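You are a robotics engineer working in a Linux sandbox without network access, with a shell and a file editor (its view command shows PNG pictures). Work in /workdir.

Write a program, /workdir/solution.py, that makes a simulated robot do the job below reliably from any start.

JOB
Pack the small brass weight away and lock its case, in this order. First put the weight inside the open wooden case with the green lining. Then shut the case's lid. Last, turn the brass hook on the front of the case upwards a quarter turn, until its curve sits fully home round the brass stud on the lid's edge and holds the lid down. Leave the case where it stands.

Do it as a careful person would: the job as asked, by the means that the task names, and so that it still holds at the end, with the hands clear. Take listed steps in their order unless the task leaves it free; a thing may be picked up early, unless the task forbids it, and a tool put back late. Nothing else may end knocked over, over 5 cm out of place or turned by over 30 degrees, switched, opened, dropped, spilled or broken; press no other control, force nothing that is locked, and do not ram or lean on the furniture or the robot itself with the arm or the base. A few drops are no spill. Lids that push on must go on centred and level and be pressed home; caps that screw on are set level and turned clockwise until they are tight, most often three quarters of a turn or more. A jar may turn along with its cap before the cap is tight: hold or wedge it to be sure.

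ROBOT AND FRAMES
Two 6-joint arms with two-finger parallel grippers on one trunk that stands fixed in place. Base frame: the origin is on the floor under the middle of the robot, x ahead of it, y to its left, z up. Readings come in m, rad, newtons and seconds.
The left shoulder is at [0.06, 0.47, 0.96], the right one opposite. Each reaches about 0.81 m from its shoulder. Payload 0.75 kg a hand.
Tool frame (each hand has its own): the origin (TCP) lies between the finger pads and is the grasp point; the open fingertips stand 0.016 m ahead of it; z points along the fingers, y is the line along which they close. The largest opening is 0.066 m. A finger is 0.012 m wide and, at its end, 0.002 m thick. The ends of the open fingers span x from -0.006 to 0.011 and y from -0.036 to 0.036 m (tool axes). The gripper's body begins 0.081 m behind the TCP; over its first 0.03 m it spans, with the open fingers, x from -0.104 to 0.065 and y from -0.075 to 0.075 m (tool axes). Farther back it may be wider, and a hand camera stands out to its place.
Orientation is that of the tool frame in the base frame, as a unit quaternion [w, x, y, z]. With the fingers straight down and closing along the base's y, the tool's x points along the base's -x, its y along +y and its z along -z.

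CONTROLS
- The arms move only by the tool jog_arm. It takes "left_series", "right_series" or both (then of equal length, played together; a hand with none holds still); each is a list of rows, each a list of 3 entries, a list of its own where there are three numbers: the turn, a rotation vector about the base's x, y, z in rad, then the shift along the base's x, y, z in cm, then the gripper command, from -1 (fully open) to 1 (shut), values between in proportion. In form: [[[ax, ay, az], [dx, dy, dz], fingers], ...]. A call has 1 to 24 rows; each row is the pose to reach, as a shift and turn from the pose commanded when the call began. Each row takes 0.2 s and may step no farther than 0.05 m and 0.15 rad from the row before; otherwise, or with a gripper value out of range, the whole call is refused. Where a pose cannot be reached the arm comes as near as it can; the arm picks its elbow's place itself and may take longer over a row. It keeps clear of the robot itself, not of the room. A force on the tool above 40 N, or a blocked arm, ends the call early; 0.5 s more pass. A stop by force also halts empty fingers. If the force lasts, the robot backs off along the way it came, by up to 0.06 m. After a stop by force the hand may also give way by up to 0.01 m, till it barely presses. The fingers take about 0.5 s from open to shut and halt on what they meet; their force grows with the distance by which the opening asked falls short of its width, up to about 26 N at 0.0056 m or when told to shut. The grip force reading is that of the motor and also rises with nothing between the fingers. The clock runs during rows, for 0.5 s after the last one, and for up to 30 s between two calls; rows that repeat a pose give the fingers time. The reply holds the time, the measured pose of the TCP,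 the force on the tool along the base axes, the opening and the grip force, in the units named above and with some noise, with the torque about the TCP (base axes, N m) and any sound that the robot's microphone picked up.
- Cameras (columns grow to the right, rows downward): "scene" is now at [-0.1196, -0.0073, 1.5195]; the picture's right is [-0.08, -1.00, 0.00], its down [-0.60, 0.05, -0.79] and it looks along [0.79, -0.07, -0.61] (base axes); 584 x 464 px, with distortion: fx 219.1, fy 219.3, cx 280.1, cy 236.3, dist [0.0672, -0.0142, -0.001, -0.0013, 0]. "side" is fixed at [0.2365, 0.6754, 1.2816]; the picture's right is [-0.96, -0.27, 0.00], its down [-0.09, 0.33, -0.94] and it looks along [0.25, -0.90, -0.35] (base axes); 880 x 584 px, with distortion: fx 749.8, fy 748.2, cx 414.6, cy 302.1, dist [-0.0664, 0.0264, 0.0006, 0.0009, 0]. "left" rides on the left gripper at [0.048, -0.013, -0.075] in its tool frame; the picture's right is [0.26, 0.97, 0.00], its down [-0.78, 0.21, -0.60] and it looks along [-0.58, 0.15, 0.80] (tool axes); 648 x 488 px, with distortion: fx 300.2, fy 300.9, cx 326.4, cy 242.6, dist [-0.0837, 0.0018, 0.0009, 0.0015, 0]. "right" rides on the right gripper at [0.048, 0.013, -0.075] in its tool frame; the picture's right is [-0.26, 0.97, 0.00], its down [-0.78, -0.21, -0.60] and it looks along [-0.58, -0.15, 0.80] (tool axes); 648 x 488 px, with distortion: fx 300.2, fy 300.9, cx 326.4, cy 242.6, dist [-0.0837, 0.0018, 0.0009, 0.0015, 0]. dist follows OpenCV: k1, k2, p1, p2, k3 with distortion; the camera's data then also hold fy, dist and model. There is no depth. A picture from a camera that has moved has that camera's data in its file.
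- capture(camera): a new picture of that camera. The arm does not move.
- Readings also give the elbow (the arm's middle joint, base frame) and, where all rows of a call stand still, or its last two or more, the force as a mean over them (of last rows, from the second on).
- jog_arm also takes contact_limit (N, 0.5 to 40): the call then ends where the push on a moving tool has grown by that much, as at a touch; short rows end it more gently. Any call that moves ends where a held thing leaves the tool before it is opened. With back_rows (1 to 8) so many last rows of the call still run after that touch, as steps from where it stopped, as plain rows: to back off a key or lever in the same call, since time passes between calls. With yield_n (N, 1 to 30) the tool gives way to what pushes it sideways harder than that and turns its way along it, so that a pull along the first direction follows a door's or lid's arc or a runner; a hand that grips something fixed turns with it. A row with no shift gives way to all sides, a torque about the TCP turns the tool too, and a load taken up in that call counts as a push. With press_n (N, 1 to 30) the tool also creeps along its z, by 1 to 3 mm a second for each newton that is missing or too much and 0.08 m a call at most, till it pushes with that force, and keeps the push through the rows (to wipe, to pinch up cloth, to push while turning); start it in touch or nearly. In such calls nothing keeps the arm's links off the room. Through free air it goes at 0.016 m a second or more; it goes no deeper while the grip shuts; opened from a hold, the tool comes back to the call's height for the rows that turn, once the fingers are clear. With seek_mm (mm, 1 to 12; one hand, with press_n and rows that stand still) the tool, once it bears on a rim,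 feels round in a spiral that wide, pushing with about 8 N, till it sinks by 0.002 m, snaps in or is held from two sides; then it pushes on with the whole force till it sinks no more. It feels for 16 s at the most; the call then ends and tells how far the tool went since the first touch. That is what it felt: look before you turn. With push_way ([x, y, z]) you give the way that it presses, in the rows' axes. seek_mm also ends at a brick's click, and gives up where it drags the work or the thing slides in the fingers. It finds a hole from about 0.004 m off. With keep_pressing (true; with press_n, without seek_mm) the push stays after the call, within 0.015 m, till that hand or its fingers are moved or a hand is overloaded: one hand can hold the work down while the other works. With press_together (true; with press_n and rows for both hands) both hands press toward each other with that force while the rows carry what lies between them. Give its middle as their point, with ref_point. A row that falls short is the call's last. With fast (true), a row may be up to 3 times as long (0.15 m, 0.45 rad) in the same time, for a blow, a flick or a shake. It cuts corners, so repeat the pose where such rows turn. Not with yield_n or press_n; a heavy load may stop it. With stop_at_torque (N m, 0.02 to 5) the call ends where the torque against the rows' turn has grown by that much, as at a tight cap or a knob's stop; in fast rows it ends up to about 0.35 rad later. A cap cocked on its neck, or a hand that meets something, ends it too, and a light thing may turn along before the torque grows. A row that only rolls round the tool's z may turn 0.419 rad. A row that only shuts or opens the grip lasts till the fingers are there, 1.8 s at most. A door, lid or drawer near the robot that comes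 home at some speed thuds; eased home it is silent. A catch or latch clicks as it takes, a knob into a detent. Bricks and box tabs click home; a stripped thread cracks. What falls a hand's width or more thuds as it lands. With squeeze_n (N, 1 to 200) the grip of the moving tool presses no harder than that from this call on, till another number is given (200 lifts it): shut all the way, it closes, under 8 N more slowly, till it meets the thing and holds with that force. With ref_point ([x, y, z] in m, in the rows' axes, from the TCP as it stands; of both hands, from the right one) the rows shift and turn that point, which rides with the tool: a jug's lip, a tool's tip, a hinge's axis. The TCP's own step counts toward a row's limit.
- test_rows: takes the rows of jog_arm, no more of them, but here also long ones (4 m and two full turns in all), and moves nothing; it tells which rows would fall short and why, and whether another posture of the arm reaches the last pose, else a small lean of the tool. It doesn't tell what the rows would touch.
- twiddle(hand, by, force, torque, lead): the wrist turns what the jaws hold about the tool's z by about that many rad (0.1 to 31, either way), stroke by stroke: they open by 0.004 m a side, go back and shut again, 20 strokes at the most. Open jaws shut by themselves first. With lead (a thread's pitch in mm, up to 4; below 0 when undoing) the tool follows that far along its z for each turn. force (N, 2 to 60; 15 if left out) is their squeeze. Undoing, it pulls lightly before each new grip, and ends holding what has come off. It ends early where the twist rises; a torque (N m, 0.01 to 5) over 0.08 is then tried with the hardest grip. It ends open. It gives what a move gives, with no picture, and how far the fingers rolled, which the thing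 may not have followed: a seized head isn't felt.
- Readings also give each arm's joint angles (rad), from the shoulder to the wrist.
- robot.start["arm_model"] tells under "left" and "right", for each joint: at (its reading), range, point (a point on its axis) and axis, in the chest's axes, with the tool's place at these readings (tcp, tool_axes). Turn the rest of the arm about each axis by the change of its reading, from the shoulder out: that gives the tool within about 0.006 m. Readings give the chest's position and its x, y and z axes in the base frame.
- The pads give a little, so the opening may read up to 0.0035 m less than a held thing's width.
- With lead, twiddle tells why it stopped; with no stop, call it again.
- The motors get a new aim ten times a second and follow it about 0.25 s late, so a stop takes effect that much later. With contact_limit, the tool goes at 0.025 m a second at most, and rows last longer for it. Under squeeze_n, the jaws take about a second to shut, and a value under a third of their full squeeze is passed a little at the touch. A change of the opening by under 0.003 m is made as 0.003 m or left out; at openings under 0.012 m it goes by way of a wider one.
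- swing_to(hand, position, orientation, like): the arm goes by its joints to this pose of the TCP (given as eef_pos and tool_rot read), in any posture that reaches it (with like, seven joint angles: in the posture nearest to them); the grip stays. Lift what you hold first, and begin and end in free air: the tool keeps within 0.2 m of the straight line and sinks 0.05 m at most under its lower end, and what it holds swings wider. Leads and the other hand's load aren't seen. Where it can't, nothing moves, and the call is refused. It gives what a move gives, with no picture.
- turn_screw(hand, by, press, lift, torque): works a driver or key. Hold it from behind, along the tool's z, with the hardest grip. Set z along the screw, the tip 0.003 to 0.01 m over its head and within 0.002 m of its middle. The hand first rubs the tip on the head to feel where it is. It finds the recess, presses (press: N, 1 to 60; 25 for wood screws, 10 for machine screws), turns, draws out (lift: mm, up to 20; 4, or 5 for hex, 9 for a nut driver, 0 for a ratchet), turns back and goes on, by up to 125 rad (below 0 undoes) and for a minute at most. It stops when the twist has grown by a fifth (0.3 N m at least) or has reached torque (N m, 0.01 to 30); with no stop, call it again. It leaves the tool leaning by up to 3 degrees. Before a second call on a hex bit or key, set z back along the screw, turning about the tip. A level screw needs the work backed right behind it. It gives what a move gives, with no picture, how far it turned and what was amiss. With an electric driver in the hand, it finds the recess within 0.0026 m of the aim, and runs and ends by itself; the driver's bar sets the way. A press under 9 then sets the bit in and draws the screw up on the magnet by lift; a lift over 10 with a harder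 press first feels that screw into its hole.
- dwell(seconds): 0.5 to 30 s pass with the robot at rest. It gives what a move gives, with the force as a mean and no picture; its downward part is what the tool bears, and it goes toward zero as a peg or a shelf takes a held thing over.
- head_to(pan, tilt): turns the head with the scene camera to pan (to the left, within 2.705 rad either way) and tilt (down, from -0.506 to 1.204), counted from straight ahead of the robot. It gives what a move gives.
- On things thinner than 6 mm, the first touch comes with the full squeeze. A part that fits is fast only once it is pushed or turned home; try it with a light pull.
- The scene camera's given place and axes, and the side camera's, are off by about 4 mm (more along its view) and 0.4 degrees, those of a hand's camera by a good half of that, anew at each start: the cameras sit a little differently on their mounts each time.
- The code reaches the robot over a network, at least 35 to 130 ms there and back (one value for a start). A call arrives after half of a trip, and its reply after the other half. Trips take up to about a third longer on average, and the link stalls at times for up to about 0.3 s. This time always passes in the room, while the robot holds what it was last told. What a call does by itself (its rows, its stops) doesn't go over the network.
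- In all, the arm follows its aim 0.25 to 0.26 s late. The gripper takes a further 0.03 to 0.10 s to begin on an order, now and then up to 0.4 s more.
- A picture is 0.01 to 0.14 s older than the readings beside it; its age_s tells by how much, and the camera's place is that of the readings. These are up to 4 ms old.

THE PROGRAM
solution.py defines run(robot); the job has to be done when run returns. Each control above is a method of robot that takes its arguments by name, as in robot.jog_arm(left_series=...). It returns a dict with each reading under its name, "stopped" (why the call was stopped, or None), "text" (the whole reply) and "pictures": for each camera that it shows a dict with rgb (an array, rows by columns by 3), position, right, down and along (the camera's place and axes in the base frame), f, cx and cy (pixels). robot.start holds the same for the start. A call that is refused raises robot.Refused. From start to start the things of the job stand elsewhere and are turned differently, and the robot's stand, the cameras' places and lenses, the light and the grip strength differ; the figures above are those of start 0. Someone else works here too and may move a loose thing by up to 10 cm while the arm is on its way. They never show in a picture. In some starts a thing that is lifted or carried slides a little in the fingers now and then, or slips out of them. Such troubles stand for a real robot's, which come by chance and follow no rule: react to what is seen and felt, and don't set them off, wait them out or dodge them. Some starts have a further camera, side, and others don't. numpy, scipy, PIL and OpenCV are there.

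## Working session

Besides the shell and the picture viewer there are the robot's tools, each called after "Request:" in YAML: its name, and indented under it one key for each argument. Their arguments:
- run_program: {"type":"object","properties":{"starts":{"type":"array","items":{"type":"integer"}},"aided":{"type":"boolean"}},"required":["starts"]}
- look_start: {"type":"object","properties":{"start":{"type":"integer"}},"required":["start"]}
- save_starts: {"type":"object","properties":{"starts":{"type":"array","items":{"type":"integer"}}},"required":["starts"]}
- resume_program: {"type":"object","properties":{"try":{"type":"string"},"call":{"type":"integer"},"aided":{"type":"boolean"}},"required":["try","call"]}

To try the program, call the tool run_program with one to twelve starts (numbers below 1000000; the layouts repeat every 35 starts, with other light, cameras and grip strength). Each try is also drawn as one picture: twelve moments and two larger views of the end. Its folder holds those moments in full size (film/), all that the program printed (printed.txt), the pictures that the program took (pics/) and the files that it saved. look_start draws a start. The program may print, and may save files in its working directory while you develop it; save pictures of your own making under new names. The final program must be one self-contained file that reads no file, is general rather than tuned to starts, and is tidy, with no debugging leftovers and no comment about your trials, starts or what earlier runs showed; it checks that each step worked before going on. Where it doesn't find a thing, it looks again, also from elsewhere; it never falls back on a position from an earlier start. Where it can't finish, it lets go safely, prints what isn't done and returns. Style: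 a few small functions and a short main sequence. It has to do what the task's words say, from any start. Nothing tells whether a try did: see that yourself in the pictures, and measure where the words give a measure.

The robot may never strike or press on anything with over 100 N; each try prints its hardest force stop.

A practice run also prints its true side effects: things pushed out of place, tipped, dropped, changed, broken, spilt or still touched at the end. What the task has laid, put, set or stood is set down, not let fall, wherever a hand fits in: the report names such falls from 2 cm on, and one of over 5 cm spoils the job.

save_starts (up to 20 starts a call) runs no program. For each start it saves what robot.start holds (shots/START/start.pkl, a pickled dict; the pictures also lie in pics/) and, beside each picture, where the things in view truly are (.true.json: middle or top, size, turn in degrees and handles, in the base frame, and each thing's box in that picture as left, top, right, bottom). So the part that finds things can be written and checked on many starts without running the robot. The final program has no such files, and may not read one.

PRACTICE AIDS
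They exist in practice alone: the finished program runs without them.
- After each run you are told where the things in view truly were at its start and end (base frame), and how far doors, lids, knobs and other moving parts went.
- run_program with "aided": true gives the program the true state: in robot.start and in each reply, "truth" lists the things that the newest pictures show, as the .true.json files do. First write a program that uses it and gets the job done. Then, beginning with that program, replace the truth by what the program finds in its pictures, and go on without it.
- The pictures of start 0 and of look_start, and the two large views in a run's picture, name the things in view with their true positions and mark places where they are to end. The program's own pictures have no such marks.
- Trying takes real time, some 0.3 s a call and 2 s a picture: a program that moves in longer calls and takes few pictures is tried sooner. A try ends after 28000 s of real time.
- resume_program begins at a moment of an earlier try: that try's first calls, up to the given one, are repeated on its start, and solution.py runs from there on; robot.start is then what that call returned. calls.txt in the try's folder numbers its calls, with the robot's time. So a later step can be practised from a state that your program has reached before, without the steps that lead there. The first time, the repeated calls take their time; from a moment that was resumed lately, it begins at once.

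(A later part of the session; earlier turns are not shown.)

```bash
cd /workdir; ls; cat core.py
```

```text
__pycache__
cal.py
core.py
ctl.py
dev.py
dims.py
fing.py
fit0.py
kin.py
m.py
mont.py
pics
runs
shots
solution.py
start0
summ.py
t1.py
v
views.pkl
vis.py
z.py
"""Pack the brass weight into its case, shut the lid and turn the hook home."""
import itertools

import cv2
import numpy as np
from scipy.ndimage import gaussian_filter1d, map_coordinates
from scipy.spatial.transform import Rotation

MM = 0.001
inv, norm = np.linalg.inv, np.linalg.norm


class Trouble(Exception):
    """A step cannot be finished."""


# ---------------------------------------------------------------- geometry

def turn(axis, degrees):
    return Rotation.from_rotvec(np.radians(degrees) * np.eye(3)["xyz".index(axis)]).as_matrix()


def frame(position=(0, 0, 0), rotation=np.eye(3)):
    pose = np.eye(4)
    pose[:3, :3], pose[:3, 3] = rotation, position
    return pose


def nudge(step):
    """The pose made of a shift and a rotation vector."""
    return frame(step[:3], Rotation.from_rotvec(step[3:]).as_matrix())


def carry(pose, points):
    return np.asarray(points, float) @ pose[:3, :3].T + pose[:3, 3]


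def unit(vectors):
    return vectors / norm(vectors, axis=-1, keepdims=True)


def way(start, end):
    """Shift and rotation vector that lead from one pose to another."""
    return np.r_[end[:3, 3] - start[:3, 3], Rotation.from_matrix(end[:3, :3] @ start[:3, :3].T).as_rotvec()]


def between(start, end, stride=0.018):
    """Poses along the straight line, without the first."""
    step = way(start, end)
    count = int(max(norm(step[:3]) / stride, norm(step[3:]) / (4 * stride))) + 1
    return [frame(start[:3, 3] + step[:3] * s, nudge(step * s)[:3, :3] @ start[:3, :3])
            for s in np.arange(1, count + 1) / count]


def pointing(heading, tilt, roll=0):
    """Tool axes with the fingers swung from straight down by `tilt` towards `heading`."""
    return turn("z", heading) @ turn("y", -tilt) @ np.diag([-1.0, 1, -1]) @ turn("z", roll)


def holding(point, at, rotation):
    """The tool pose that brings a point of the tool to a place."""
    return frame(at - rotation @ point, rotation)


def corners(low, high):
    return np.array(list(itertools.product(*zip(low, high))))


def spread(vertices, spacing):
    """Points all over the convex body with these vertices."""
    points = np.vstack([np.linspace(a, b, int(norm(a - b) / spacing) + 2)
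                        for a, b in itertools.combinations(vertices, 2)])
    keep = np.unique(np.round(points / spacing), axis=0, return_index=True)[1]
    return np.vstack([vertices, points[keep]])


# ---------------------------------------------------------------- shapes
# Case axes: origin under its middle, x towards the hinge, y to the left, z up.

HINGE = np.array([55, 0, 44]) * MM
LINING = 7.5 * MM
HOOK_PIVOT = np.array([-55, -45, 26]) * MM
WEIGHT_RADIUS, WEIGHT_HEIGHT = 7 * MM, 21 * MM

# The boxes as they look (rounded edges make them a little small): low, high, wooden, on the lid.
LOOKS = [(np.array(low) * MM, np.array(high) * MM, wooden, on_lid) for low, high, wooden, on_lid in [
    ((-54.8, -100, 0), (-46.9, 100, 42.2), True, False),
    ((46.9, -100, 0), (54.8, 100, 42.2), True, False),
    ((-54.8, -100, 0), (54.8, -92.1, 42.2), True, False),
    ((-54.8, 92.1, 0), (54.8, 100, 42.2), True, False),
    ((-109.7, -100, 1.8), (0, 100, 13), True, True),
    ((-46.9, -92.1, 7.5), (46.9, 92.1, 7.6), False, False),
    ((-54.9, 19.8, 11.8), (-54.8, 90.7, 30.5), False, False)]]

# One finger in the tool's axes, y counted from its pad, and the rest of the hand.
FINGER = np.array([(0, 0, 16), (10, 0, 16), (0, 2, 16), (10, 2, 16), (-26, 7, -55), (-26, 27, -55),
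                   (-19, 27, -37), (28, 6, -37), (28, 27, -37), (30, 7, -47), (30, 27, -47),
                   (-20, 7, -70), (-20, 27, -70), (20, 7, -70), (20, 27, -70)]) * MM
FINGER_POINTS = spread(FINGER, 6 * MM)
FINGER_OUTLINE = np.array([[(-15, 4, -25), (0, 0, 16)], [(0, 0, 16), (9.7, 0, 16)],
                           [(9.7, 2, 16), (17, 17.4, -20)]]) * MM
HAND_POINTS = np.vstack([spread(corners(low, high) * MM, 12 * MM) for low, high in [
    ((-21, -75, -97), (21, 75, -69)), ((20, -25, -92), (62, 25, -68)),
    ((-104, -22, -132), (-55, 22, -87)), ((-55, -25, -200), (30, 25, -97))]])


def fingers_at(points, width):
    """Both fingers' points for a given opening."""
    one = points + (0, width / 2, 0)
    return one, one * (1, -1, 1)


def lid_pose(degrees):
    return frame(HINGE, turn("y", degrees))


def box_edges():
    """Points along the edges of the case's boxes, their directions, and whether they are on the lid."""
    rows = []
    for low, high, _, on_lid in LOOKS:
        ends = corners(low, np.where(high - low < MM, low, high))
        for a, b in itertools.combinations(np.unique(ends, axis=0), 2):
            if np.count_nonzero(a - b) == 1:
                rows += [(*p, *unit(b - a), on_lid) for p in np.linspace(a, b, int(norm(b - a) / 0.003) + 1)[1:-1]]
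    rows = np.array(rows)
    return rows[:, :3], rows[:, 3:6], rows[:, 6:] > 0


EDGE_POINTS, EDGE_WAYS, EDGE_ON_LID = box_edges()


def edge_points(lid):
    return np.where(EDGE_ON_LID, carry(lid_pose(lid), EDGE_POINTS), EDGE_POINTS)


def cast(lid, eye, rays):
    """How far each ray goes before it meets the case, and whether it meets wood."""
    depth, wood = np.full(len(rays), np.inf), np.zeros(len(rays))
    for low, high, wooden, on_lid in LOOKS:
        pose = lid_pose(lid) if on_lid else np.eye(4)
        origin, slopes = carry(inv(pose), eye), rays @ pose[:3, :3] + 1e-12
        a, b = (low - origin) / slopes, (high - origin) / slopes
        near, far = np.minimum(a, b).max(1), np.maximum(a, b).min(1)
        hit = (near <= far) & (near > 0) & (near < depth)
        depth[hit], wood[hit] = near[hit], wooden
    return depth, wood


def outline(lid, eye, focal):
    """The edge points seen with wood on one side only, and a pixel's step towards the wood."""
    rays = edge_points(lid) - eye
    along = np.where(EDGE_ON_LID, EDGE_WAYS @ turn("y", lid).T, EDGE_WAYS)
    aside = unit(np.cross(along, rays)) * norm(rays, axis=1, keepdims=True) / focal
    sides = [cast(lid, eye, rays + s * aside)[1] - cast(lid, eye, rays - s * aside)[1] for s in (0.1, 1, 3)]
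    side = np.trunc(np.mean(sides, axis=0))
    chosen = np.flatnonzero((side != 0) & (cast(lid, eye, rays)[0] > 0.997))
    return chosen, (aside * side[:, None])[chosen]


# ---------------------------------------------------------------- pictures

class Picture:
    """A colour-balanced picture with its lens; `hidden` marks what the fingers cover."""

    def __init__(self, data):
        self.pose = frame(data["position"], np.column_stack([data["right"], data["down"], data["along"]]))
        self.focal = np.array([data["f"], data.get("fy", data["f"])])
        self.centre = np.array([data["cx"], data["cy"]])
        self.dist = np.array(data.get("dist", np.zeros(5)), float)
        rgb = cv2.GaussianBlur(data["rgb"].astype(np.float32), (0, 0), 0.7)
        samples = rgb[::4, ::4].reshape(-1, 3)
        samples = samples[(samples.max(1) < 240) & (samples.min(1) > 25)]
        tints = samples / samples.mean(1, keepdims=True)
        self.rgb = rgb / np.median(tints[np.ptp(tints, axis=1) < 0.35], axis=0)
        self.hidden = np.zeros(rgb.shape[:2], np.uint8)

    def pixels(self, points):
        """Where points given in the camera's axes appear."""
        x, y = np.moveaxis(points[..., :2] / np.maximum(points[..., 2:], 0.002), -1, 0)
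        k1, k2, p1, p2, k3 = self.dist
        r = np.minimum(x * x + y * y, 3.5)
        gain = 1 + k1 * r + k2 * r ** 2 + k3 * r ** 3
        bent = [x * gain + 2 * p1 * x * y + p2 * (r + 2 * x * x), y * gain + 2 * p2 * x * y + p1 * (r + 2 * y * y)]
        return np.stack(bent, -1) * self.focal + self.centre

    def ray(self, pixel):
        flat = (np.array([[pixel]], float) - self.centre) / self.focal
        return np.append(cv2.undistortPoints(flat, np.eye(3), self.dist)[0, 0], 1)

    def silhouette(self, bodies):
        """A mask of convex bodies given by points in the camera's axes."""
        mask = np.zeros_like(self.hidden)
        for points in bodies:
            spots = self.pixels(points[points[:, 2] > 0.005])
            if len(spots):
                cv2.fillConvexPoly(mask, cv2.convexHull(np.round(spots).astype(np.int32)), 1)
        return mask

    def warmth(self):
        return self.rgb @ (0.7, 0.3, -1.0)

    def woodiness(self):
        """1 on light brown wood, -1 on grey and on red, 0 where hidden."""
        r, g, b = np.moveaxis(self.rgb, -1, 0)
        wood = (r - b > 0.25 * r + 5) & (g - b > 0.35 * (r - b)) & (r > 1.1 * g)
        return np.where(self.hidden, 0, 2.0 * wood - 1).astype(np.float32)

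    def edges(self, image, spots, normals, reach):
        """Along each normal, the offset of the steepest rise of `image`, and its weight (nan: not in view)."""
        steps = np.arange(-reach - 3, reach + 3.1, 0.5)
        where = np.moveaxis(spots[:, None] + steps[:, None] * normals[:, None], -1, 0)[::-1]
        covered = map_coordinates(self.hidden, where, order=0, cval=1) > 0
        profile = np.where(covered, np.nan, map_coordinates(image, where, order=1))
        blur = 2 + reach / 8
        rise = np.nan_to_num(2.5 * blur * gaussian_filter1d(profile, blur, order=1, truncate=3), nan=-1)
        best = np.clip(np.argmax(rise * (1 - 0.5 * (steps / steps[-1]) ** 2), axis=1), 1, len(steps) - 2)
        before, peak, after = (rise[np.arange(len(spots)), best + i] for i in (-1, 0, 1))
        offsets = steps[best] + np.clip((before - after) / np.minimum(before - 2 * peak + after, -1e-6), -2, 2) / 4
        clear = (peak > 6) & (before > 0) & (after > 0) & (np.abs(offsets) <= reach)
        return offsets, np.where(covered[:, len(steps) // 2], np.nan, clear * np.minimum(peak / 30, 1))


def adjust(project, goals, normals, weights, scale, state, prior, information):
    """Robust Gauss-Newton steps that draw projected points onto their goals, along the normals."""
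    def misses(values):
        return ((project(values) - goals) * normals).sum(1)

    for _ in range(3):
        miss = misses(state)
        slopes = np.column_stack([(misses(state + 1e-5 * e) - miss) / 1e-5 for e in np.eye(len(state))])
        weighted = slopes.T * np.nan_to_num(weights) / (scale ** 2 + miss ** 2) / 8
        total = weighted @ slopes + information
        state = state - np.linalg.solve(total, weighted @ miss + information @ (state - prior))
    return state, total, (weights > 0) & (np.abs(misses(state)) < 1.5)


def best_shift(evidence, mask, reach):
    """The shift in pixels that lays the mask over the most evidence."""
    padded = cv2.copyMakeBorder(evidence, *[reach] * 4, cv2.BORDER_CONSTANT, value=0)
    scores = cv2.matchTemplate(padded, mask.astype(np.float32), cv2.TM_CCORR)
    return np.array(cv2.minMaxLoc(scores)[3]) - reach


# ---------------------------------------------------------------- belief

class Belief:
    """A Kalman filter over the case (x, y, z, yaw, lid), the head camera's error and the joints' errors."""

    PARTS = {"scene": slice(5, 11), "left": slice(11, 17), "right": slice(17, 23)}

    def __init__(self, rough_place):
        joints = [0.025, 0.015, 0.015, 0.07, 0.035, 0.04]
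        self.state = np.r_[rough_place, 0, np.radians(100), np.zeros(18)]
        self.spread = np.diag(np.r_[0.3, 0.3, 0.01, 0.3, 0.02, 0.004, 0.004, 0.006, [0.007] * 3, joints, joints] ** 2)

    @property
    def case(self):
        return frame(self.state[:3], turn("z", np.degrees(self.state[3])))

    @property
    def lid(self):
        return np.degrees(self.state[4])

    def loosen(self, part, amounts):
        index = np.arange(len(self.state))[part]
        self.spread[index, index] += np.square(amounts)

    def fit(self, picture, name, camera_for, search=0):
        """Match the case's outline in a picture and, if it fits, take in what that tells."""
        used = np.r_[0:5, self.PARTS[name]]
        state = prior = self.state[used]
        information = inv(self.spread[np.ix_(used, used)])

        def view(values):
            return inv(camera_for(values[5:])) @ frame(values[:3], turn("z", np.degrees(values[3])))

        def project(values, offset=0):
            return picture.pixels(carry(view(values), edge_points(np.degrees(values[4]))[chosen] + offset))

        warmth = picture.warmth()
        for reach in ([None, None, 16, 12] if search else []) + [8, 5, 3, 3]:
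            lid = np.degrees(state[4])
            chosen, inwards = outline(lid, inv(view(state))[:3, 3], picture.focal[0])
            spots = project(state)
            normals = unit(project(state, inwards) - spots + 1e-9)
            if reach:
                offsets, weights = picture.edges(warmth, spots, normals, reach)
                goals = spots + offsets[:, None] * normals
            else:
                points = carry(view(state), edge_points(lid))
                mask = picture.silhouette([points[EDGE_ON_LID[:, 0]], points[~EDGE_ON_LID[:, 0]]])
                goals = spots + best_shift(picture.woodiness(), mask, search)
                weights = np.all(np.abs(spots - picture.centre) < picture.centre, axis=1) * 1.0
            state, total, matched = adjust(project, goals, normals, weights, max((reach or 60) / 5, 0.5),
                                           state, prior, information)
        share = matched.sum() / max(np.isfinite(weights).sum(), 40)
        self.debug = dict(px=project(state), w=np.nan_to_num(weights), r=np.where(matched, 0, 9), seen=np.isfinite(weights), share=share)
        if share < 0.7:
            return False
        gain = self.spread[:, used] @ information
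        self.state = self.state + gain @ (state - prior)
        self.spread = self.spread + gain @ (inv(total) - self.spread[np.ix_(used, used)]) @ gain.T
        return True


# ---------------------------------------------------------------- arms

JOINTS = [0, 1, 3, 4, 5, 6]
STICTION = np.array([0.003, 0.016, 0.006, 0.003, 0.004, 0.001])  # rad by which a joint trails its aim
OPEN = 0.066


class Arm:
    """One arm. Poses are true ones: the joints' errors and their friction are allowed for."""

    def __init__(self, robot, side, belief):
        self.robot, self.side, self.belief = robot, side, belief
        model = robot.start["arm_model"][side]
        chest = frame(robot.start["chest position"], np.transpose(robot.start["chest axes"]))
        self.rest, self.limits = np.array(model["at"])[JOINTS], np.array(model["range"])[JOINTS]
        self.points = carry(chest, np.array(model["point"])[JOINTS])
        self.axes = unit(np.array(model["axis"])[JOINTS] @ chest[:3, :3].T)
        self.tool = chest @ frame(model["tcp"], Rotation.from_matrix(np.transpose(model["tool_axes"])).as_matrix())
        self.slack, self.opening, self.joints = np.zeros(6), OPEN, self.rest
        self.read(robot.start)
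        self.given_mount, self.mount_error = None, np.zeros(6)
        self.mount_information = np.diag(np.array([0.0025] * 3 + [0.004] * 3) ** -2)

    def chain(self, joints):
        """The tool's pose, and each joint's point and axis, at these angles."""
        pose, points, axes = np.eye(4), [], []
        turns = Rotation.from_rotvec(self.axes * (joints - self.rest)[:, None]).as_matrix()
        for point, axis, rotation in zip(self.points, self.axes, turns):
            points.append(carry(pose, point))
            axes.append(pose[:3, :3] @ axis)
            pose = pose @ frame(point - rotation @ point, rotation)
        return pose @ self.tool, np.array(points), np.array(axes)

    def solve(self, pose, joints):
        """The angles near `joints` that give the pose, or None."""
        for _ in range(30):
            now, points, axes = self.chain(joints)
            error = way(now, pose)
            if norm(error) < 5e-5:
                return joints
            slopes = np.hstack([np.cross(axes, now[:3, 3] - points), axes]).T
            step = np.linalg.solve(slopes.T @ slopes + 1e-6 * np.eye(6), slopes.T @ error)
            joints = joints + step / max(1, np.abs(step).max() / 0.5)
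        return None

    @property
    def errors(self):
        return self.belief.state[Belief.PARTS[self.side]]

    @property
    def pose(self):
        return self.chain(self.joints + self.errors)[0]

    @property
    def mount(self):
        return self.given_mount @ nudge(self.mount_error)

    def read(self, reply):
        joints = np.array(reply[self.side + "_joint angles"])[JOINTS]
        pose = frame(reply[self.side + "_eef_pos"], self.chain(joints)[0][:3, :3])
        finer = self.solve(pose, joints)
        joints = joints if finer is None else finer
        moved = np.abs(joints - self.joints)
        self.belief.loosen(Belief.PARTS[self.side], np.minimum(0.2 * moved, 0.0015) + 0.003 * moved)
        self.joints, self.width = joints, reply[self.side + "_grip_width"]
        self.force = np.array(reply[self.side + "_wrist_force"])

    def send(self, aims, **options):
        """Play joint aims as rows, and keep track of how far the aim leads the joints."""
        commanded = self.chain(self.joints + self.slack)[0]
        steps = [way(commanded, self.chain(aim)[0]) for aim in aims]
        rows = [[s[3:].tolist(), (100 * s[:3]).tolist(), 1 - 2 * self.opening / OPEN] for s in steps]
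        reply = self.robot.jog_arm(**{self.side + "_series": rows}, **options)
        self.read(reply)
        self.slack = np.clip(aims[-1] - self.joints, -STICTION, STICTION) * (not reply["stopped"])
        return reply

    def follow(self, poses, **options):
        """Pass through the poses; tells why the robot stopped short, if it did."""
        joints, lead, aims = self.joints + self.errors, self.slack, []
        for pose in poses:
            before, joints = joints, self.solve(pose, joints)
            if joints is None:
                raise Trouble("a pose is out of reach")
            lead = np.where(np.abs(joints - before) > 4e-4, STICTION * np.sign(joints - before), lead)
            aims.append(joints - self.errors + lead)
        while aims:
            reply = self.send(aims[:22] + aims[:22][-1:], **options)
            aims = aims[22:]
            if reply["stopped"]:
                return reply["stopped"]
        return None

    def move(self, pose, within=0.003, stride=0.018, **options):
        """Go straight to a pose and correct until the tool is that near."""
        for _ in range(6):
            stopped = self.follow(between(self.pose, pose, stride), **options)
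            miss = way(self.pose, pose)
            if stopped or norm(miss[:3]) + 0.05 * norm(miss[3:]) < within:
                break
        return stopped

    def grip(self, opening, **options):
        self.opening = opening
        self.send([self.joints + self.slack] * 3, **options)

    def capture(self):
        picture = Picture(self.robot.capture(camera=self.side)["pictures"][self.side])
        if self.given_mount is None:
            self.given_mount = inv(self.chain(self.joints)[0]) @ picture.pose
        joints = self.solve(picture.pose @ inv(self.given_mount), self.joints)
        picture.joints = self.joints if joints is None else joints
        return picture

    def gauge_mount(self, picture):
        """Find where the camera truly sits on the hand, from the fingertips' outline."""
        shares = [np.linspace(0, 1, n)[1:-1, None] for n in (26, 8, 26)]
        points = np.vstack([a + (b - a) * s for (a, b), s in zip(FINGER_OUTLINE, shares)])
        along = np.vstack([unit(b - a) + 0 * s for (a, b), s in zip(FINGER_OUTLINE, shares)])
        points, ahead, inside = (np.vstack(fingers_at(p, self.width))
                                 for p in (points, points + 1e-4 * along, 0 * points + (0.003, 0.004, 0)))

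        def project(error, which=points):
            return picture.pixels(carry(inv(self.given_mount @ nudge(error)), which))

        brightness = 90 * np.log(picture.rgb.mean(2) + 30)
        error = self.mount_error
        for reach in (20, 12, 8, 5, 3, 3):
            spots = project(error)
            normals = unit(project(error, ahead) - spots)[:, ::-1] * (1, -1)
            normals *= np.sign(((spots - project(error, inside)) * normals).sum(1, keepdims=True))
            offsets, weights = picture.edges(brightness, spots, normals, reach)
            error, total, matched = adjust(project, spots + offsets[:, None] * normals, normals, weights,
                                           max(reach / 5, 0.5), error, self.mount_error, self.mount_information)
        self.debug = dict(px=project(error), w=np.nan_to_num(weights), r=np.where(matched, 0, 9), seen=np.isfinite(weights), share=matched.mean())
        if matched.mean() > 0.7:
            self.mount_error, self.mount_information = error, total
        return matched.mean() > 0.7

    def look(self, search=0, picture=None):
        """Take a picture and match the case in it. `camera` is where it was truly taken from."""
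        picture = picture or self.capture()
        fingers = [carry(inv(self.mount), f) for f in fingers_at(FINGER_POINTS, self.width)]
        picture.hidden = cv2.dilate(picture.silhouette(fingers), np.ones((13, 13), np.uint8))

        def camera_for(errors):
            return self.chain(picture.joints + errors)[0] @ self.mount

        picture.matched = self.belief.fit(picture, self.side, camera_for, search)
        picture.camera = camera_for(self.errors)
        return picture
```

```bash
cd /workdir; cat solution.py; cat ctl.py; cat t1.py; cat m.py; cat dev.py
```

```text
import sys; sys.path.insert(0,'/workdir')
from ctl import *
def run(robot):
    L,R=Arm(robot,'left'),Arm(robot,'right')
    C=truth_case(robot.start['truth'])
    R.go(frame([.25,-.3,1.1],hand(0,20)))
    if abs(robot.start['pictures']['side']['position'][1]-.6754)<1e-3:
        for hd,w in ((-75,.066),(-75,.03),(-75,0),(15,0)):
            L.go(frame([.30,.33,1.10],hand(0,hd))); L.fingers(w); print(L.width); L.cap('side','shape')
        L.fingers(.066)
    L.go(frame([.25,.3,1.1],hand(0,-20))); L.cap('scene')
    for A,sg in ((L,1),(R,-1)):
        for p,t,h in [((-.2,.08,.17),10,-20),((-.16,.06,.12),25,-15),((-.12,.09,.09),35,-35),((-.15,.04,.05),40,-10),((-.11,.04,.04),45,-20),((-.10,.05,.09),40,-15),((-.04,.06,.1),35,-30)]:
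            T=C@frame(np.array(p)*[1,sg,1],hand(t,h*sg))
            if np.linalg.norm(T[:3,3]-.2*T[:3,2]-[.06,.47*sg,.96])>.58: print('skip'); continue
            A.go(T); A.cap(tag='case')
        T=A.pose.copy()
        for w in (.05,.035,.02,.01,0,.066):
            A.fingers(w); print(w,A.width,end='; '); A.cap(tag='fingers')
        A.go(frame([.25,.3*sg,1.1],hand(0,-20*sg)))
    save(robot)
from kin import *
import pickle
np.set_printoptions(precision=2,suppress=True,linewidth=170)
BAND=np.array([.003,.016,.006,.004,.005,.002])
LOG=[]
def hand(tilt,heading,roll=0): return turn('z',heading)@turn('y',-tilt)@turn('x',roll)@np.diag([-1.,1,-1])
class Arm:
    def __init__(s,robot,side):
        s.robot,s.side=robot,side; s.K=Kin(robot.start,side); s.slack=np.zeros(6); s.grip=-1.; s.note(robot.start)
    def note(s,r):
        s.r=r; s.pose=readpose(r,s.side); s.q=s.K.ik(s.pose,np.array(r[s.side+'_joint angles'])[JOINTS])[0]; s.width=r[s.side+'_grip_width']
        s.force=np.array(r[s.side+'_wrist_force'])
    def send(s,qs,**k):
        base=s.K.fk(s.q+s.slack)[0]; rows=[]
        for q in qs:
            e=diff(s.K.fk(q)[0],base); rows.append([e[3:].tolist(),(100*e[:3]).tolist(),s.grip])
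        r=s.robot.jog_arm(**{s.side+'_series':rows},**k); s.note(r)
        s.slack=np.clip(qs[-1]-s.q,-BAND,BAND)
        if r['stopped']: print('STOP',r['stopped']); s.slack*=0
        return r
    def move(s,T,step=0.02,astep=0.08,relax=True,**k):
        e=diff(T,s.pose); n=int(np.ceil(max(np.linalg.norm(e[:3])/step,np.linalg.norm(e[3:])/astep,1)))
        qs=[];q=s.q;lead=s.slack; q0=s.q.copy(); sl0=s.slack.copy()
        for i in range(1,n+1):
            P=frame(s.pose[:3,3]+e[:3]*i/n,Rotation.from_rotvec(e[3:]*i/n).as_matrix()@s.pose[:3,:3])
            q2,err=s.K.ik(P,q)
            if err>1e-3: print('IK fail',err)
            lead=np.where(np.abs(q2-q)>3e-4,BAND*np.sign(q2-q),lead); qs.append(q2+lead); q=q2
        while len(qs)>19: s.send(qs[:16],**k); qs=qs[16:]
        qs+=[qs[-1]]*2
        if relax: qs+=[q]
        r=s.send(qs,**k)
        LOG.append(('move',s.side,q0,sl0,q,s.q.copy(),r))
        return diff(s.pose,T)
    def go(s,T,tol=0.001,it=4,quiet=False,**k):
        es=[]
        for i in range(it):
            e=s.move(T,**k); es.append(np.linalg.norm(e[:3])*1000)
            if np.linalg.norm(e[:3])<tol and np.linalg.norm(e[3:])<.01: break
        if not quiet: print(s.side,'go',T[:3,3]*1000,np.array(es),'F',s.force)
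    def fingers(s,width,**k):
        s.grip=float(np.clip(1-2*width/0.066,-1,1)); return s.send([s.q+s.slack]*4,**k)
    def cap(s,cam=None,tag=''):
        cam=cam or s.side; r=s.robot.capture(camera=cam); pic=r['pictures'][cam]
        LOG.append(('cap',cam,s.side,s.pose.copy(),s.q.copy(),s.width,pic,tag,r.get('truth'))); return pic
def truth_case(tr):
    T={t['name']:t for t in tr}; ax=T['weight case lid']['axis']
    return frame(np.array(T['weight case']['centre'])-[0,0,.022],turn('z',np.degrees(np.arctan2(-ax[0],ax[1]))))
def save(robot): pickle.dump((robot.start,LOG),open('log.pkl','wb'))
from core import *
import pickle,glob,time,json
from vis import show
np.set_printoptions(precision=1,suppress=True,linewidth=170)
def tcase(tr):
    T={t['name']:t for t in tr}; ax=T['weight case lid']['axis']
    return np.r_[np.array(T['weight case']['centre'])-[0,0,.022],np.arctan2(-ax[0],ax[1])]
class R: pass
ims=[]
for f in sorted(glob.glob('runs/005_*/log.pkl')):
    st,log=pickle.load(open(f,'rb')); r=R(); r.start=st; B=Belief([.5,0,.85]); tc=tcase(st['truth'])
    arms={h:Arm(r,h,B) for h in ('left','right')}; first={h:True for h in arms}
    for l in log:
        if l[0]=='move': arms[l[1]].read(l[6])
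        if l[0]=='cap' and l[1]=='scene':
            p=Picture(l[6]); t=time.time(); ok=B.fit(p,'scene',lambda e:p.pose@nudge(e),200); print('scene',ok,round(B.debug['share'],2),(B.state[:4]-tc)*1e3,round(time.time()-t,2))
            ims.append(cv2.resize(show(l[6],B.debug),(648,488)))
        if l[0]=='cap' and l[7] in ('case','fingers'):
            A=arms[l[1]]; A.width=l[5]; r.capture=lambda camera:{'pictures':{camera:l[6]}}
            p=A.capture(); g=A.gauge_mount(p) if l[5]>.03 else None; before=inv(B.case)@A.pose
            t=time.time();A.look(80 if first[l[1]] else 0,p); first[l[1]]=False
            if l[7]=='case' or l[5]<.005: print(l[1][0],int(g or 0),round(A.debug['share'],2),A.mount_error[:3]*1e3,int(p.matched),round(B.debug['share'],2),way(before,inv(B.case)@A.pose)[:3]*1e3,(B.state[:5]-np.r_[tc,np.radians(100)])*1e3,round(time.time()-t,2))
            if l[5]<.005 and l[1]=='left': ims.append(show(l[6],B.debug,p.hidden)[::-1,::-1])
cv2.imwrite('v/a.png',np.vstack([np.hstack(ims[0::2]),np.hstack(ims[1::2])]))
import sys,cv2,numpy as np
# usage: m.py out cols width files...
out,cols,w=sys.argv[1],int(sys.argv[2]),int(sys.argv[3]); ims=[]
for f in sys.argv[4:]:
    im=cv2.imread(f)
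    if 'left' in f.split('/')[-1] or 'right' in f.split('/')[-1]: im=im[::-1,::-1]
    im=cv2.resize(im,(w,int(w*.753)),interpolation=cv2.INTER_AREA if w<im.shape[1] else cv2.INTER_CUBIC)
    cv2.putText(im,'/'.join(f.split('/')[-3:]).replace('pics/','').replace('.png',''),(5,15),0,0.45,(0,255,255),1); ims.append(im)
while len(ims)%cols: ims.append(ims[0]*0)
cv2.imwrite(out,np.vstack([np.hstack(ims[i:i+cols]) for i in range(0,len(ims),cols)]))
import numpy as np, pickle, cv2
from scipy.spatial.transform import Rotation as Rot
np.set_printoptions(precision=4,suppress=True,linewidth=150)
def q2R(q): return Rot.from_quat([q[1],q[2],q[3],q[0]]).as_matrix()
def rv(v): return Rot.from_rotvec(v).as_matrix()
def toolR(tilt,yaw,roll=0):
    return rv([0,0,np.radians(yaw)])@rv([0,-np.radians(tilt),0])@np.diag([-1.,1,-1])@rv([0,0,np.radians(roll)])
class Dev:
    def __init__(s,robot):
        s.r=robot; s.last=robot.start; s.log=[]; s.grip={'left':-1,'right':-1}; s.n=0
    def pose(s,h): return np.array(s.last[h+'_eef_pos']),q2R(s.last[h+'_tool_rot'])
    def rec(s,rep,tag):
        s.last={**s.last,**rep}; s.log.append((tag,rep))
        return rep
    def jog(s,h,dp,dr=(0,0,0),grip=None,step=0.03,astep=0.12,hold=1,**k):
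        if grip is not None: s.grip[h]=grip
        dp=np.array(dp,float);dr=np.array(dr,float)
        n=int(max(1,np.ceil(np.linalg.norm(dp)/step),np.ceil(np.linalg.norm(dr)/astep)))
        if n>23: 
            s.jog(h,dp/2,dr/2,grip,step,astep,hold,**k); return s.jog(h,dp/2,dr/2,grip,step,astep,hold,**k)
        rows=[[list(dr*i/n),list(100*dp*i/n),s.grip[h]] for i in range(1,n+1)]
        rows+=[rows[-1]]*hold
        rep=s.r.jog_arm(**{h+'_series':rows},**k)
        s.rec(rep,'jog')
        if rep['stopped']: print('STOP',rep['stopped'])
        return rep
    def go(s,h,p,R,it=2,**k):
        for i in range(it):
            p0,R0=s.pose(h)
            s.jog(h,np.array(p)-p0,Rot.from_matrix(R@R0.T).as_rotvec(),**k)
            p1,R1=s.pose(h)
            print(h,'go',np.array(p),'err',(p1-p)*1000,np.degrees(Rot.from_matrix(R1@R.T).as_rotvec()),'F',s.last[h+'_wrist_force'],'t',s.last['time'])
    def cap(s,c):
        rep=s.r.capture(camera=c); s.rec(rep,'cap_'+c); return rep['pictures'][c]
    def save(s,name='log.pkl'): pickle.dump((s.r.start,s.log),open(name,'wb'))
def proj(pic,P):
    P=np.atleast_2d(P)-pic['position']
    z=P@pic['along']; x=P@pic['right']/z; y=P@pic['down']/z
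    k1,k2,p1,p2,k3=pic['dist']; r=x*x+y*y; g=1+k1*r+k2*r*r+k3*r**3
    return np.stack([pic['f']*(x*g+2*p1*x*y+p2*(r+2*x*x))+pic['cx'],pic['fy']*(y*g+p1*(r+2*y*y)+2*p2*x*y)+pic['cy']],-1)
def ortho(pic,O,U,V,ur,vr,res=0.00025,grid=0.01,gain=1):
    "resample picture on the plane O+uU+vV"
    us=np.arange(ur[0],ur[1],res);vs=np.arange(vr[1],vr[0],-res)
    uu,vv=np.meshgrid(us,vs)
    px=proj(pic,np.array(O)+uu.reshape(-1,1)*U+vv.reshape(-1,1)*V).reshape(*uu.shape,2).astype(np.float32)
    im=cv2.remap(pic['rgb'][:,:,::-1].copy(),px[...,0],px[...,1],cv2.INTER_CUBIC)
    im=(255*(im/255.)**(1/gain)).astype(np.uint8)
    o=im.copy()
    for g in np.arange(np.ceil(ur[0]/grid)*grid,ur[1],grid):
        i=int(round((g-ur[0])/res)); cv2.line(o,(i,0),(i,len(vs)),(0,255,255) if abs(g)<1e-6 else (0,200,0),1); 
    for g in np.arange(np.ceil(vr[0]/grid)*grid,vr[1],grid):
        i=int(round((vr[1]-g)/res)); cv2.line(o,(0,i),(len(us),i),(0,255,255) if abs(g)<1e-6 else (0,200,0),1)
    im=cv2.addWeighted(im,.7,o,.3,0)
    for k,g in enumerate(np.arange(np.ceil(ur[0]/grid)*grid,ur[1],grid)):
        if round(g/grid)%2==0: cv2.putText(im,'%d'%round(g*1000),(int((g-ur[0])/res)-8,12),0,.38,(0,255,255),1)
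    for k,g in enumerate(np.arange(np.ceil(vr[0]/grid)*grid,vr[1],grid)):
        if round(g/grid)%2==0: cv2.putText(im,'%d'%round(g*1000),(0,int((vr[1]-g)/res)+4),0,.38,(0,255,255),1)
    return im
```

View /workdir/start0/pics/000_scene.png

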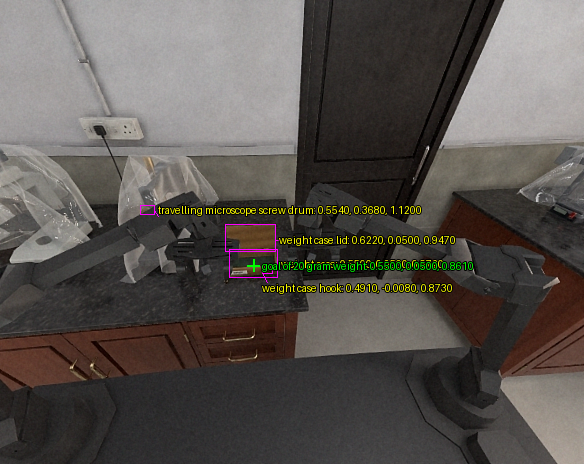

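View /workdir/start0/pics/000_side.png

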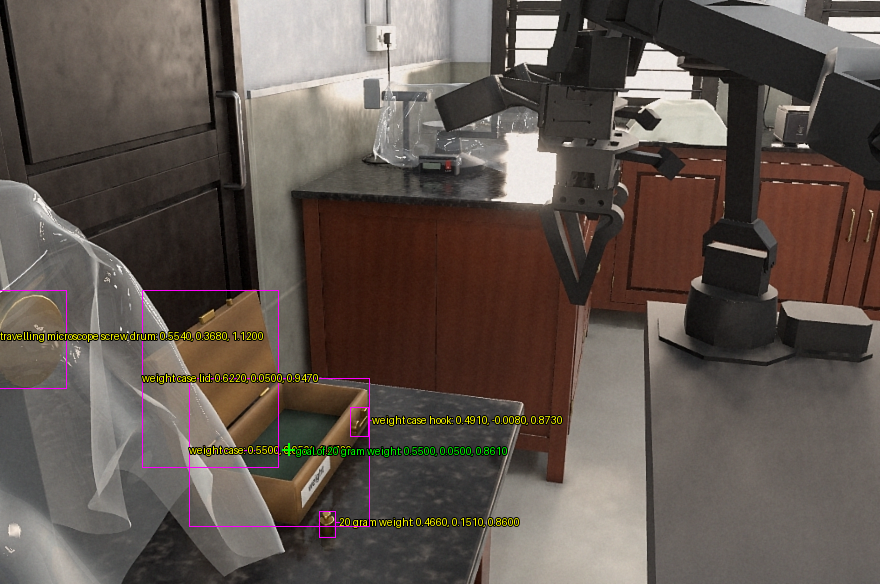

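```bash
cd /workdir; ls runs runs/005_start0 runs/005_start0/pics shots/0 shots/0/pics; cat shots/0/pics/*scene.true.json | python3 -c "import json,sys; d=json.load(sys.stdin); print(json.dumps(d)[:3000])"
```

```text
runs:
003_start0
004_start0
005_start0
005_start11
005_start16

runs/005_start0:
calls.txt
film
film.png
log.pkl
pics
printed.txt
solution.py

runs/005_start0/pics:
000_left.json
000_left.png
000_right.json
000_right.png
000_scene.json
000_scene.png
000_side.json
000_side.png
011_side.json
011_side.png
019_side.json
019_side.png
026_side.json
026_side.png
035_side.json
035_side.png
042_scene.json
042_scene.png
048_left.json
048_left.png
054_left.json
054_left.png
060_left.json
060_left.png
066_left.json
066_left.png
072_left.json
072_left.png
078_left.json
078_left.png
084_left.json
084_left.png
086_left.json
086_left.png
089_left.json
089_left.png
091_left.json
091_left.png
093_left.json
093_left.png
095_left.json
095_left.png
098_left.json
098_left.png
109_right.json
109_right.png
115_right.json
115_right.png
121_right.json
121_right.png
127_right.json
127_right.png
132_right.json
132_right.png
138_right.json
138_right.png
144_right.json
144_right.png
146_right.json
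146_right.png
148_right.json
148_right.png
150_right.json
150_right.png
152_right.json
152_right.png
155_right.json
155_right.png
157_right.json
157_right.png

shots/0:
pics
start.pkl

shots/0/pics:
000_left.json
000_left.png
000_left.true.json
000_right.json
000_right.png
000_right.true.json
000_scene.json
000_scene.png
000_scene.true.json
000_side.json
000_side.png
000_side.true.json
{"time_s": 0.0, "things": [{"name": "20 gram weight", "centre": [0.466, 0.151, 0.86], "size": [0.014, 0.014, 0.021], "yaw": 46.0, "tilt": 0, "foot_top_z": [0.85, 0.871]}, {"name": "weight case", "centre": [0.55, 0.05, 0.872], "size": [0.2, 0.11, 0.044], "yaw": -90.0, "tilt": 0, "foot_top_z": [0.85, 0.894], "box": [229, 249, 277, 277]}, {"name": "weight case lid", "centre": [0.622, 0.05, 0.947], "handles": [[0.629, 0.05, 1.006]], "moves": "turns", "axis": [0.0, 1.0, 0.0], "pivot": [0.605, 0.05, 0.894], "now": 100.0, "shut_open": [0.0, 100.0], "box": [225, 224, 275, 251]}, {"name": "weight case hook", "centre": [0.491, -0.008, 0.873], "handles": [[0.492, -0.015, 0.869]], "moves": "turns", "axis": [1.0, 0.0, 0.0], "pivot": [0.492, 0.005, 0.876], "now": 90.0, "shut_open": [0.0, 90.0], "box": [262, 269, 272, 273]}, {"name": "travelling microscope screw drum", "centre": [0.554, 0.368, 1.12], "handles": [[0.55, 0.368, 1.12]], "moves": "turns", "axis": [-1.0, 0.0, 0.0], "pivot": [0.56, 0.368, 1.12], "now": 0.0, "shut_open": [0.0, 3600.0], "box": [140, 205, 154, 214]}]}
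```

```bash
cd /workdir; python3 m.py v/a.png 2 648 runs/005_start0/pics/066_left.png runs/005_start0/pics/072_left.png runs/005_start0/pics/132_right.png runs/005_start0/pics/138_right.png
```

```text
(no output)
```

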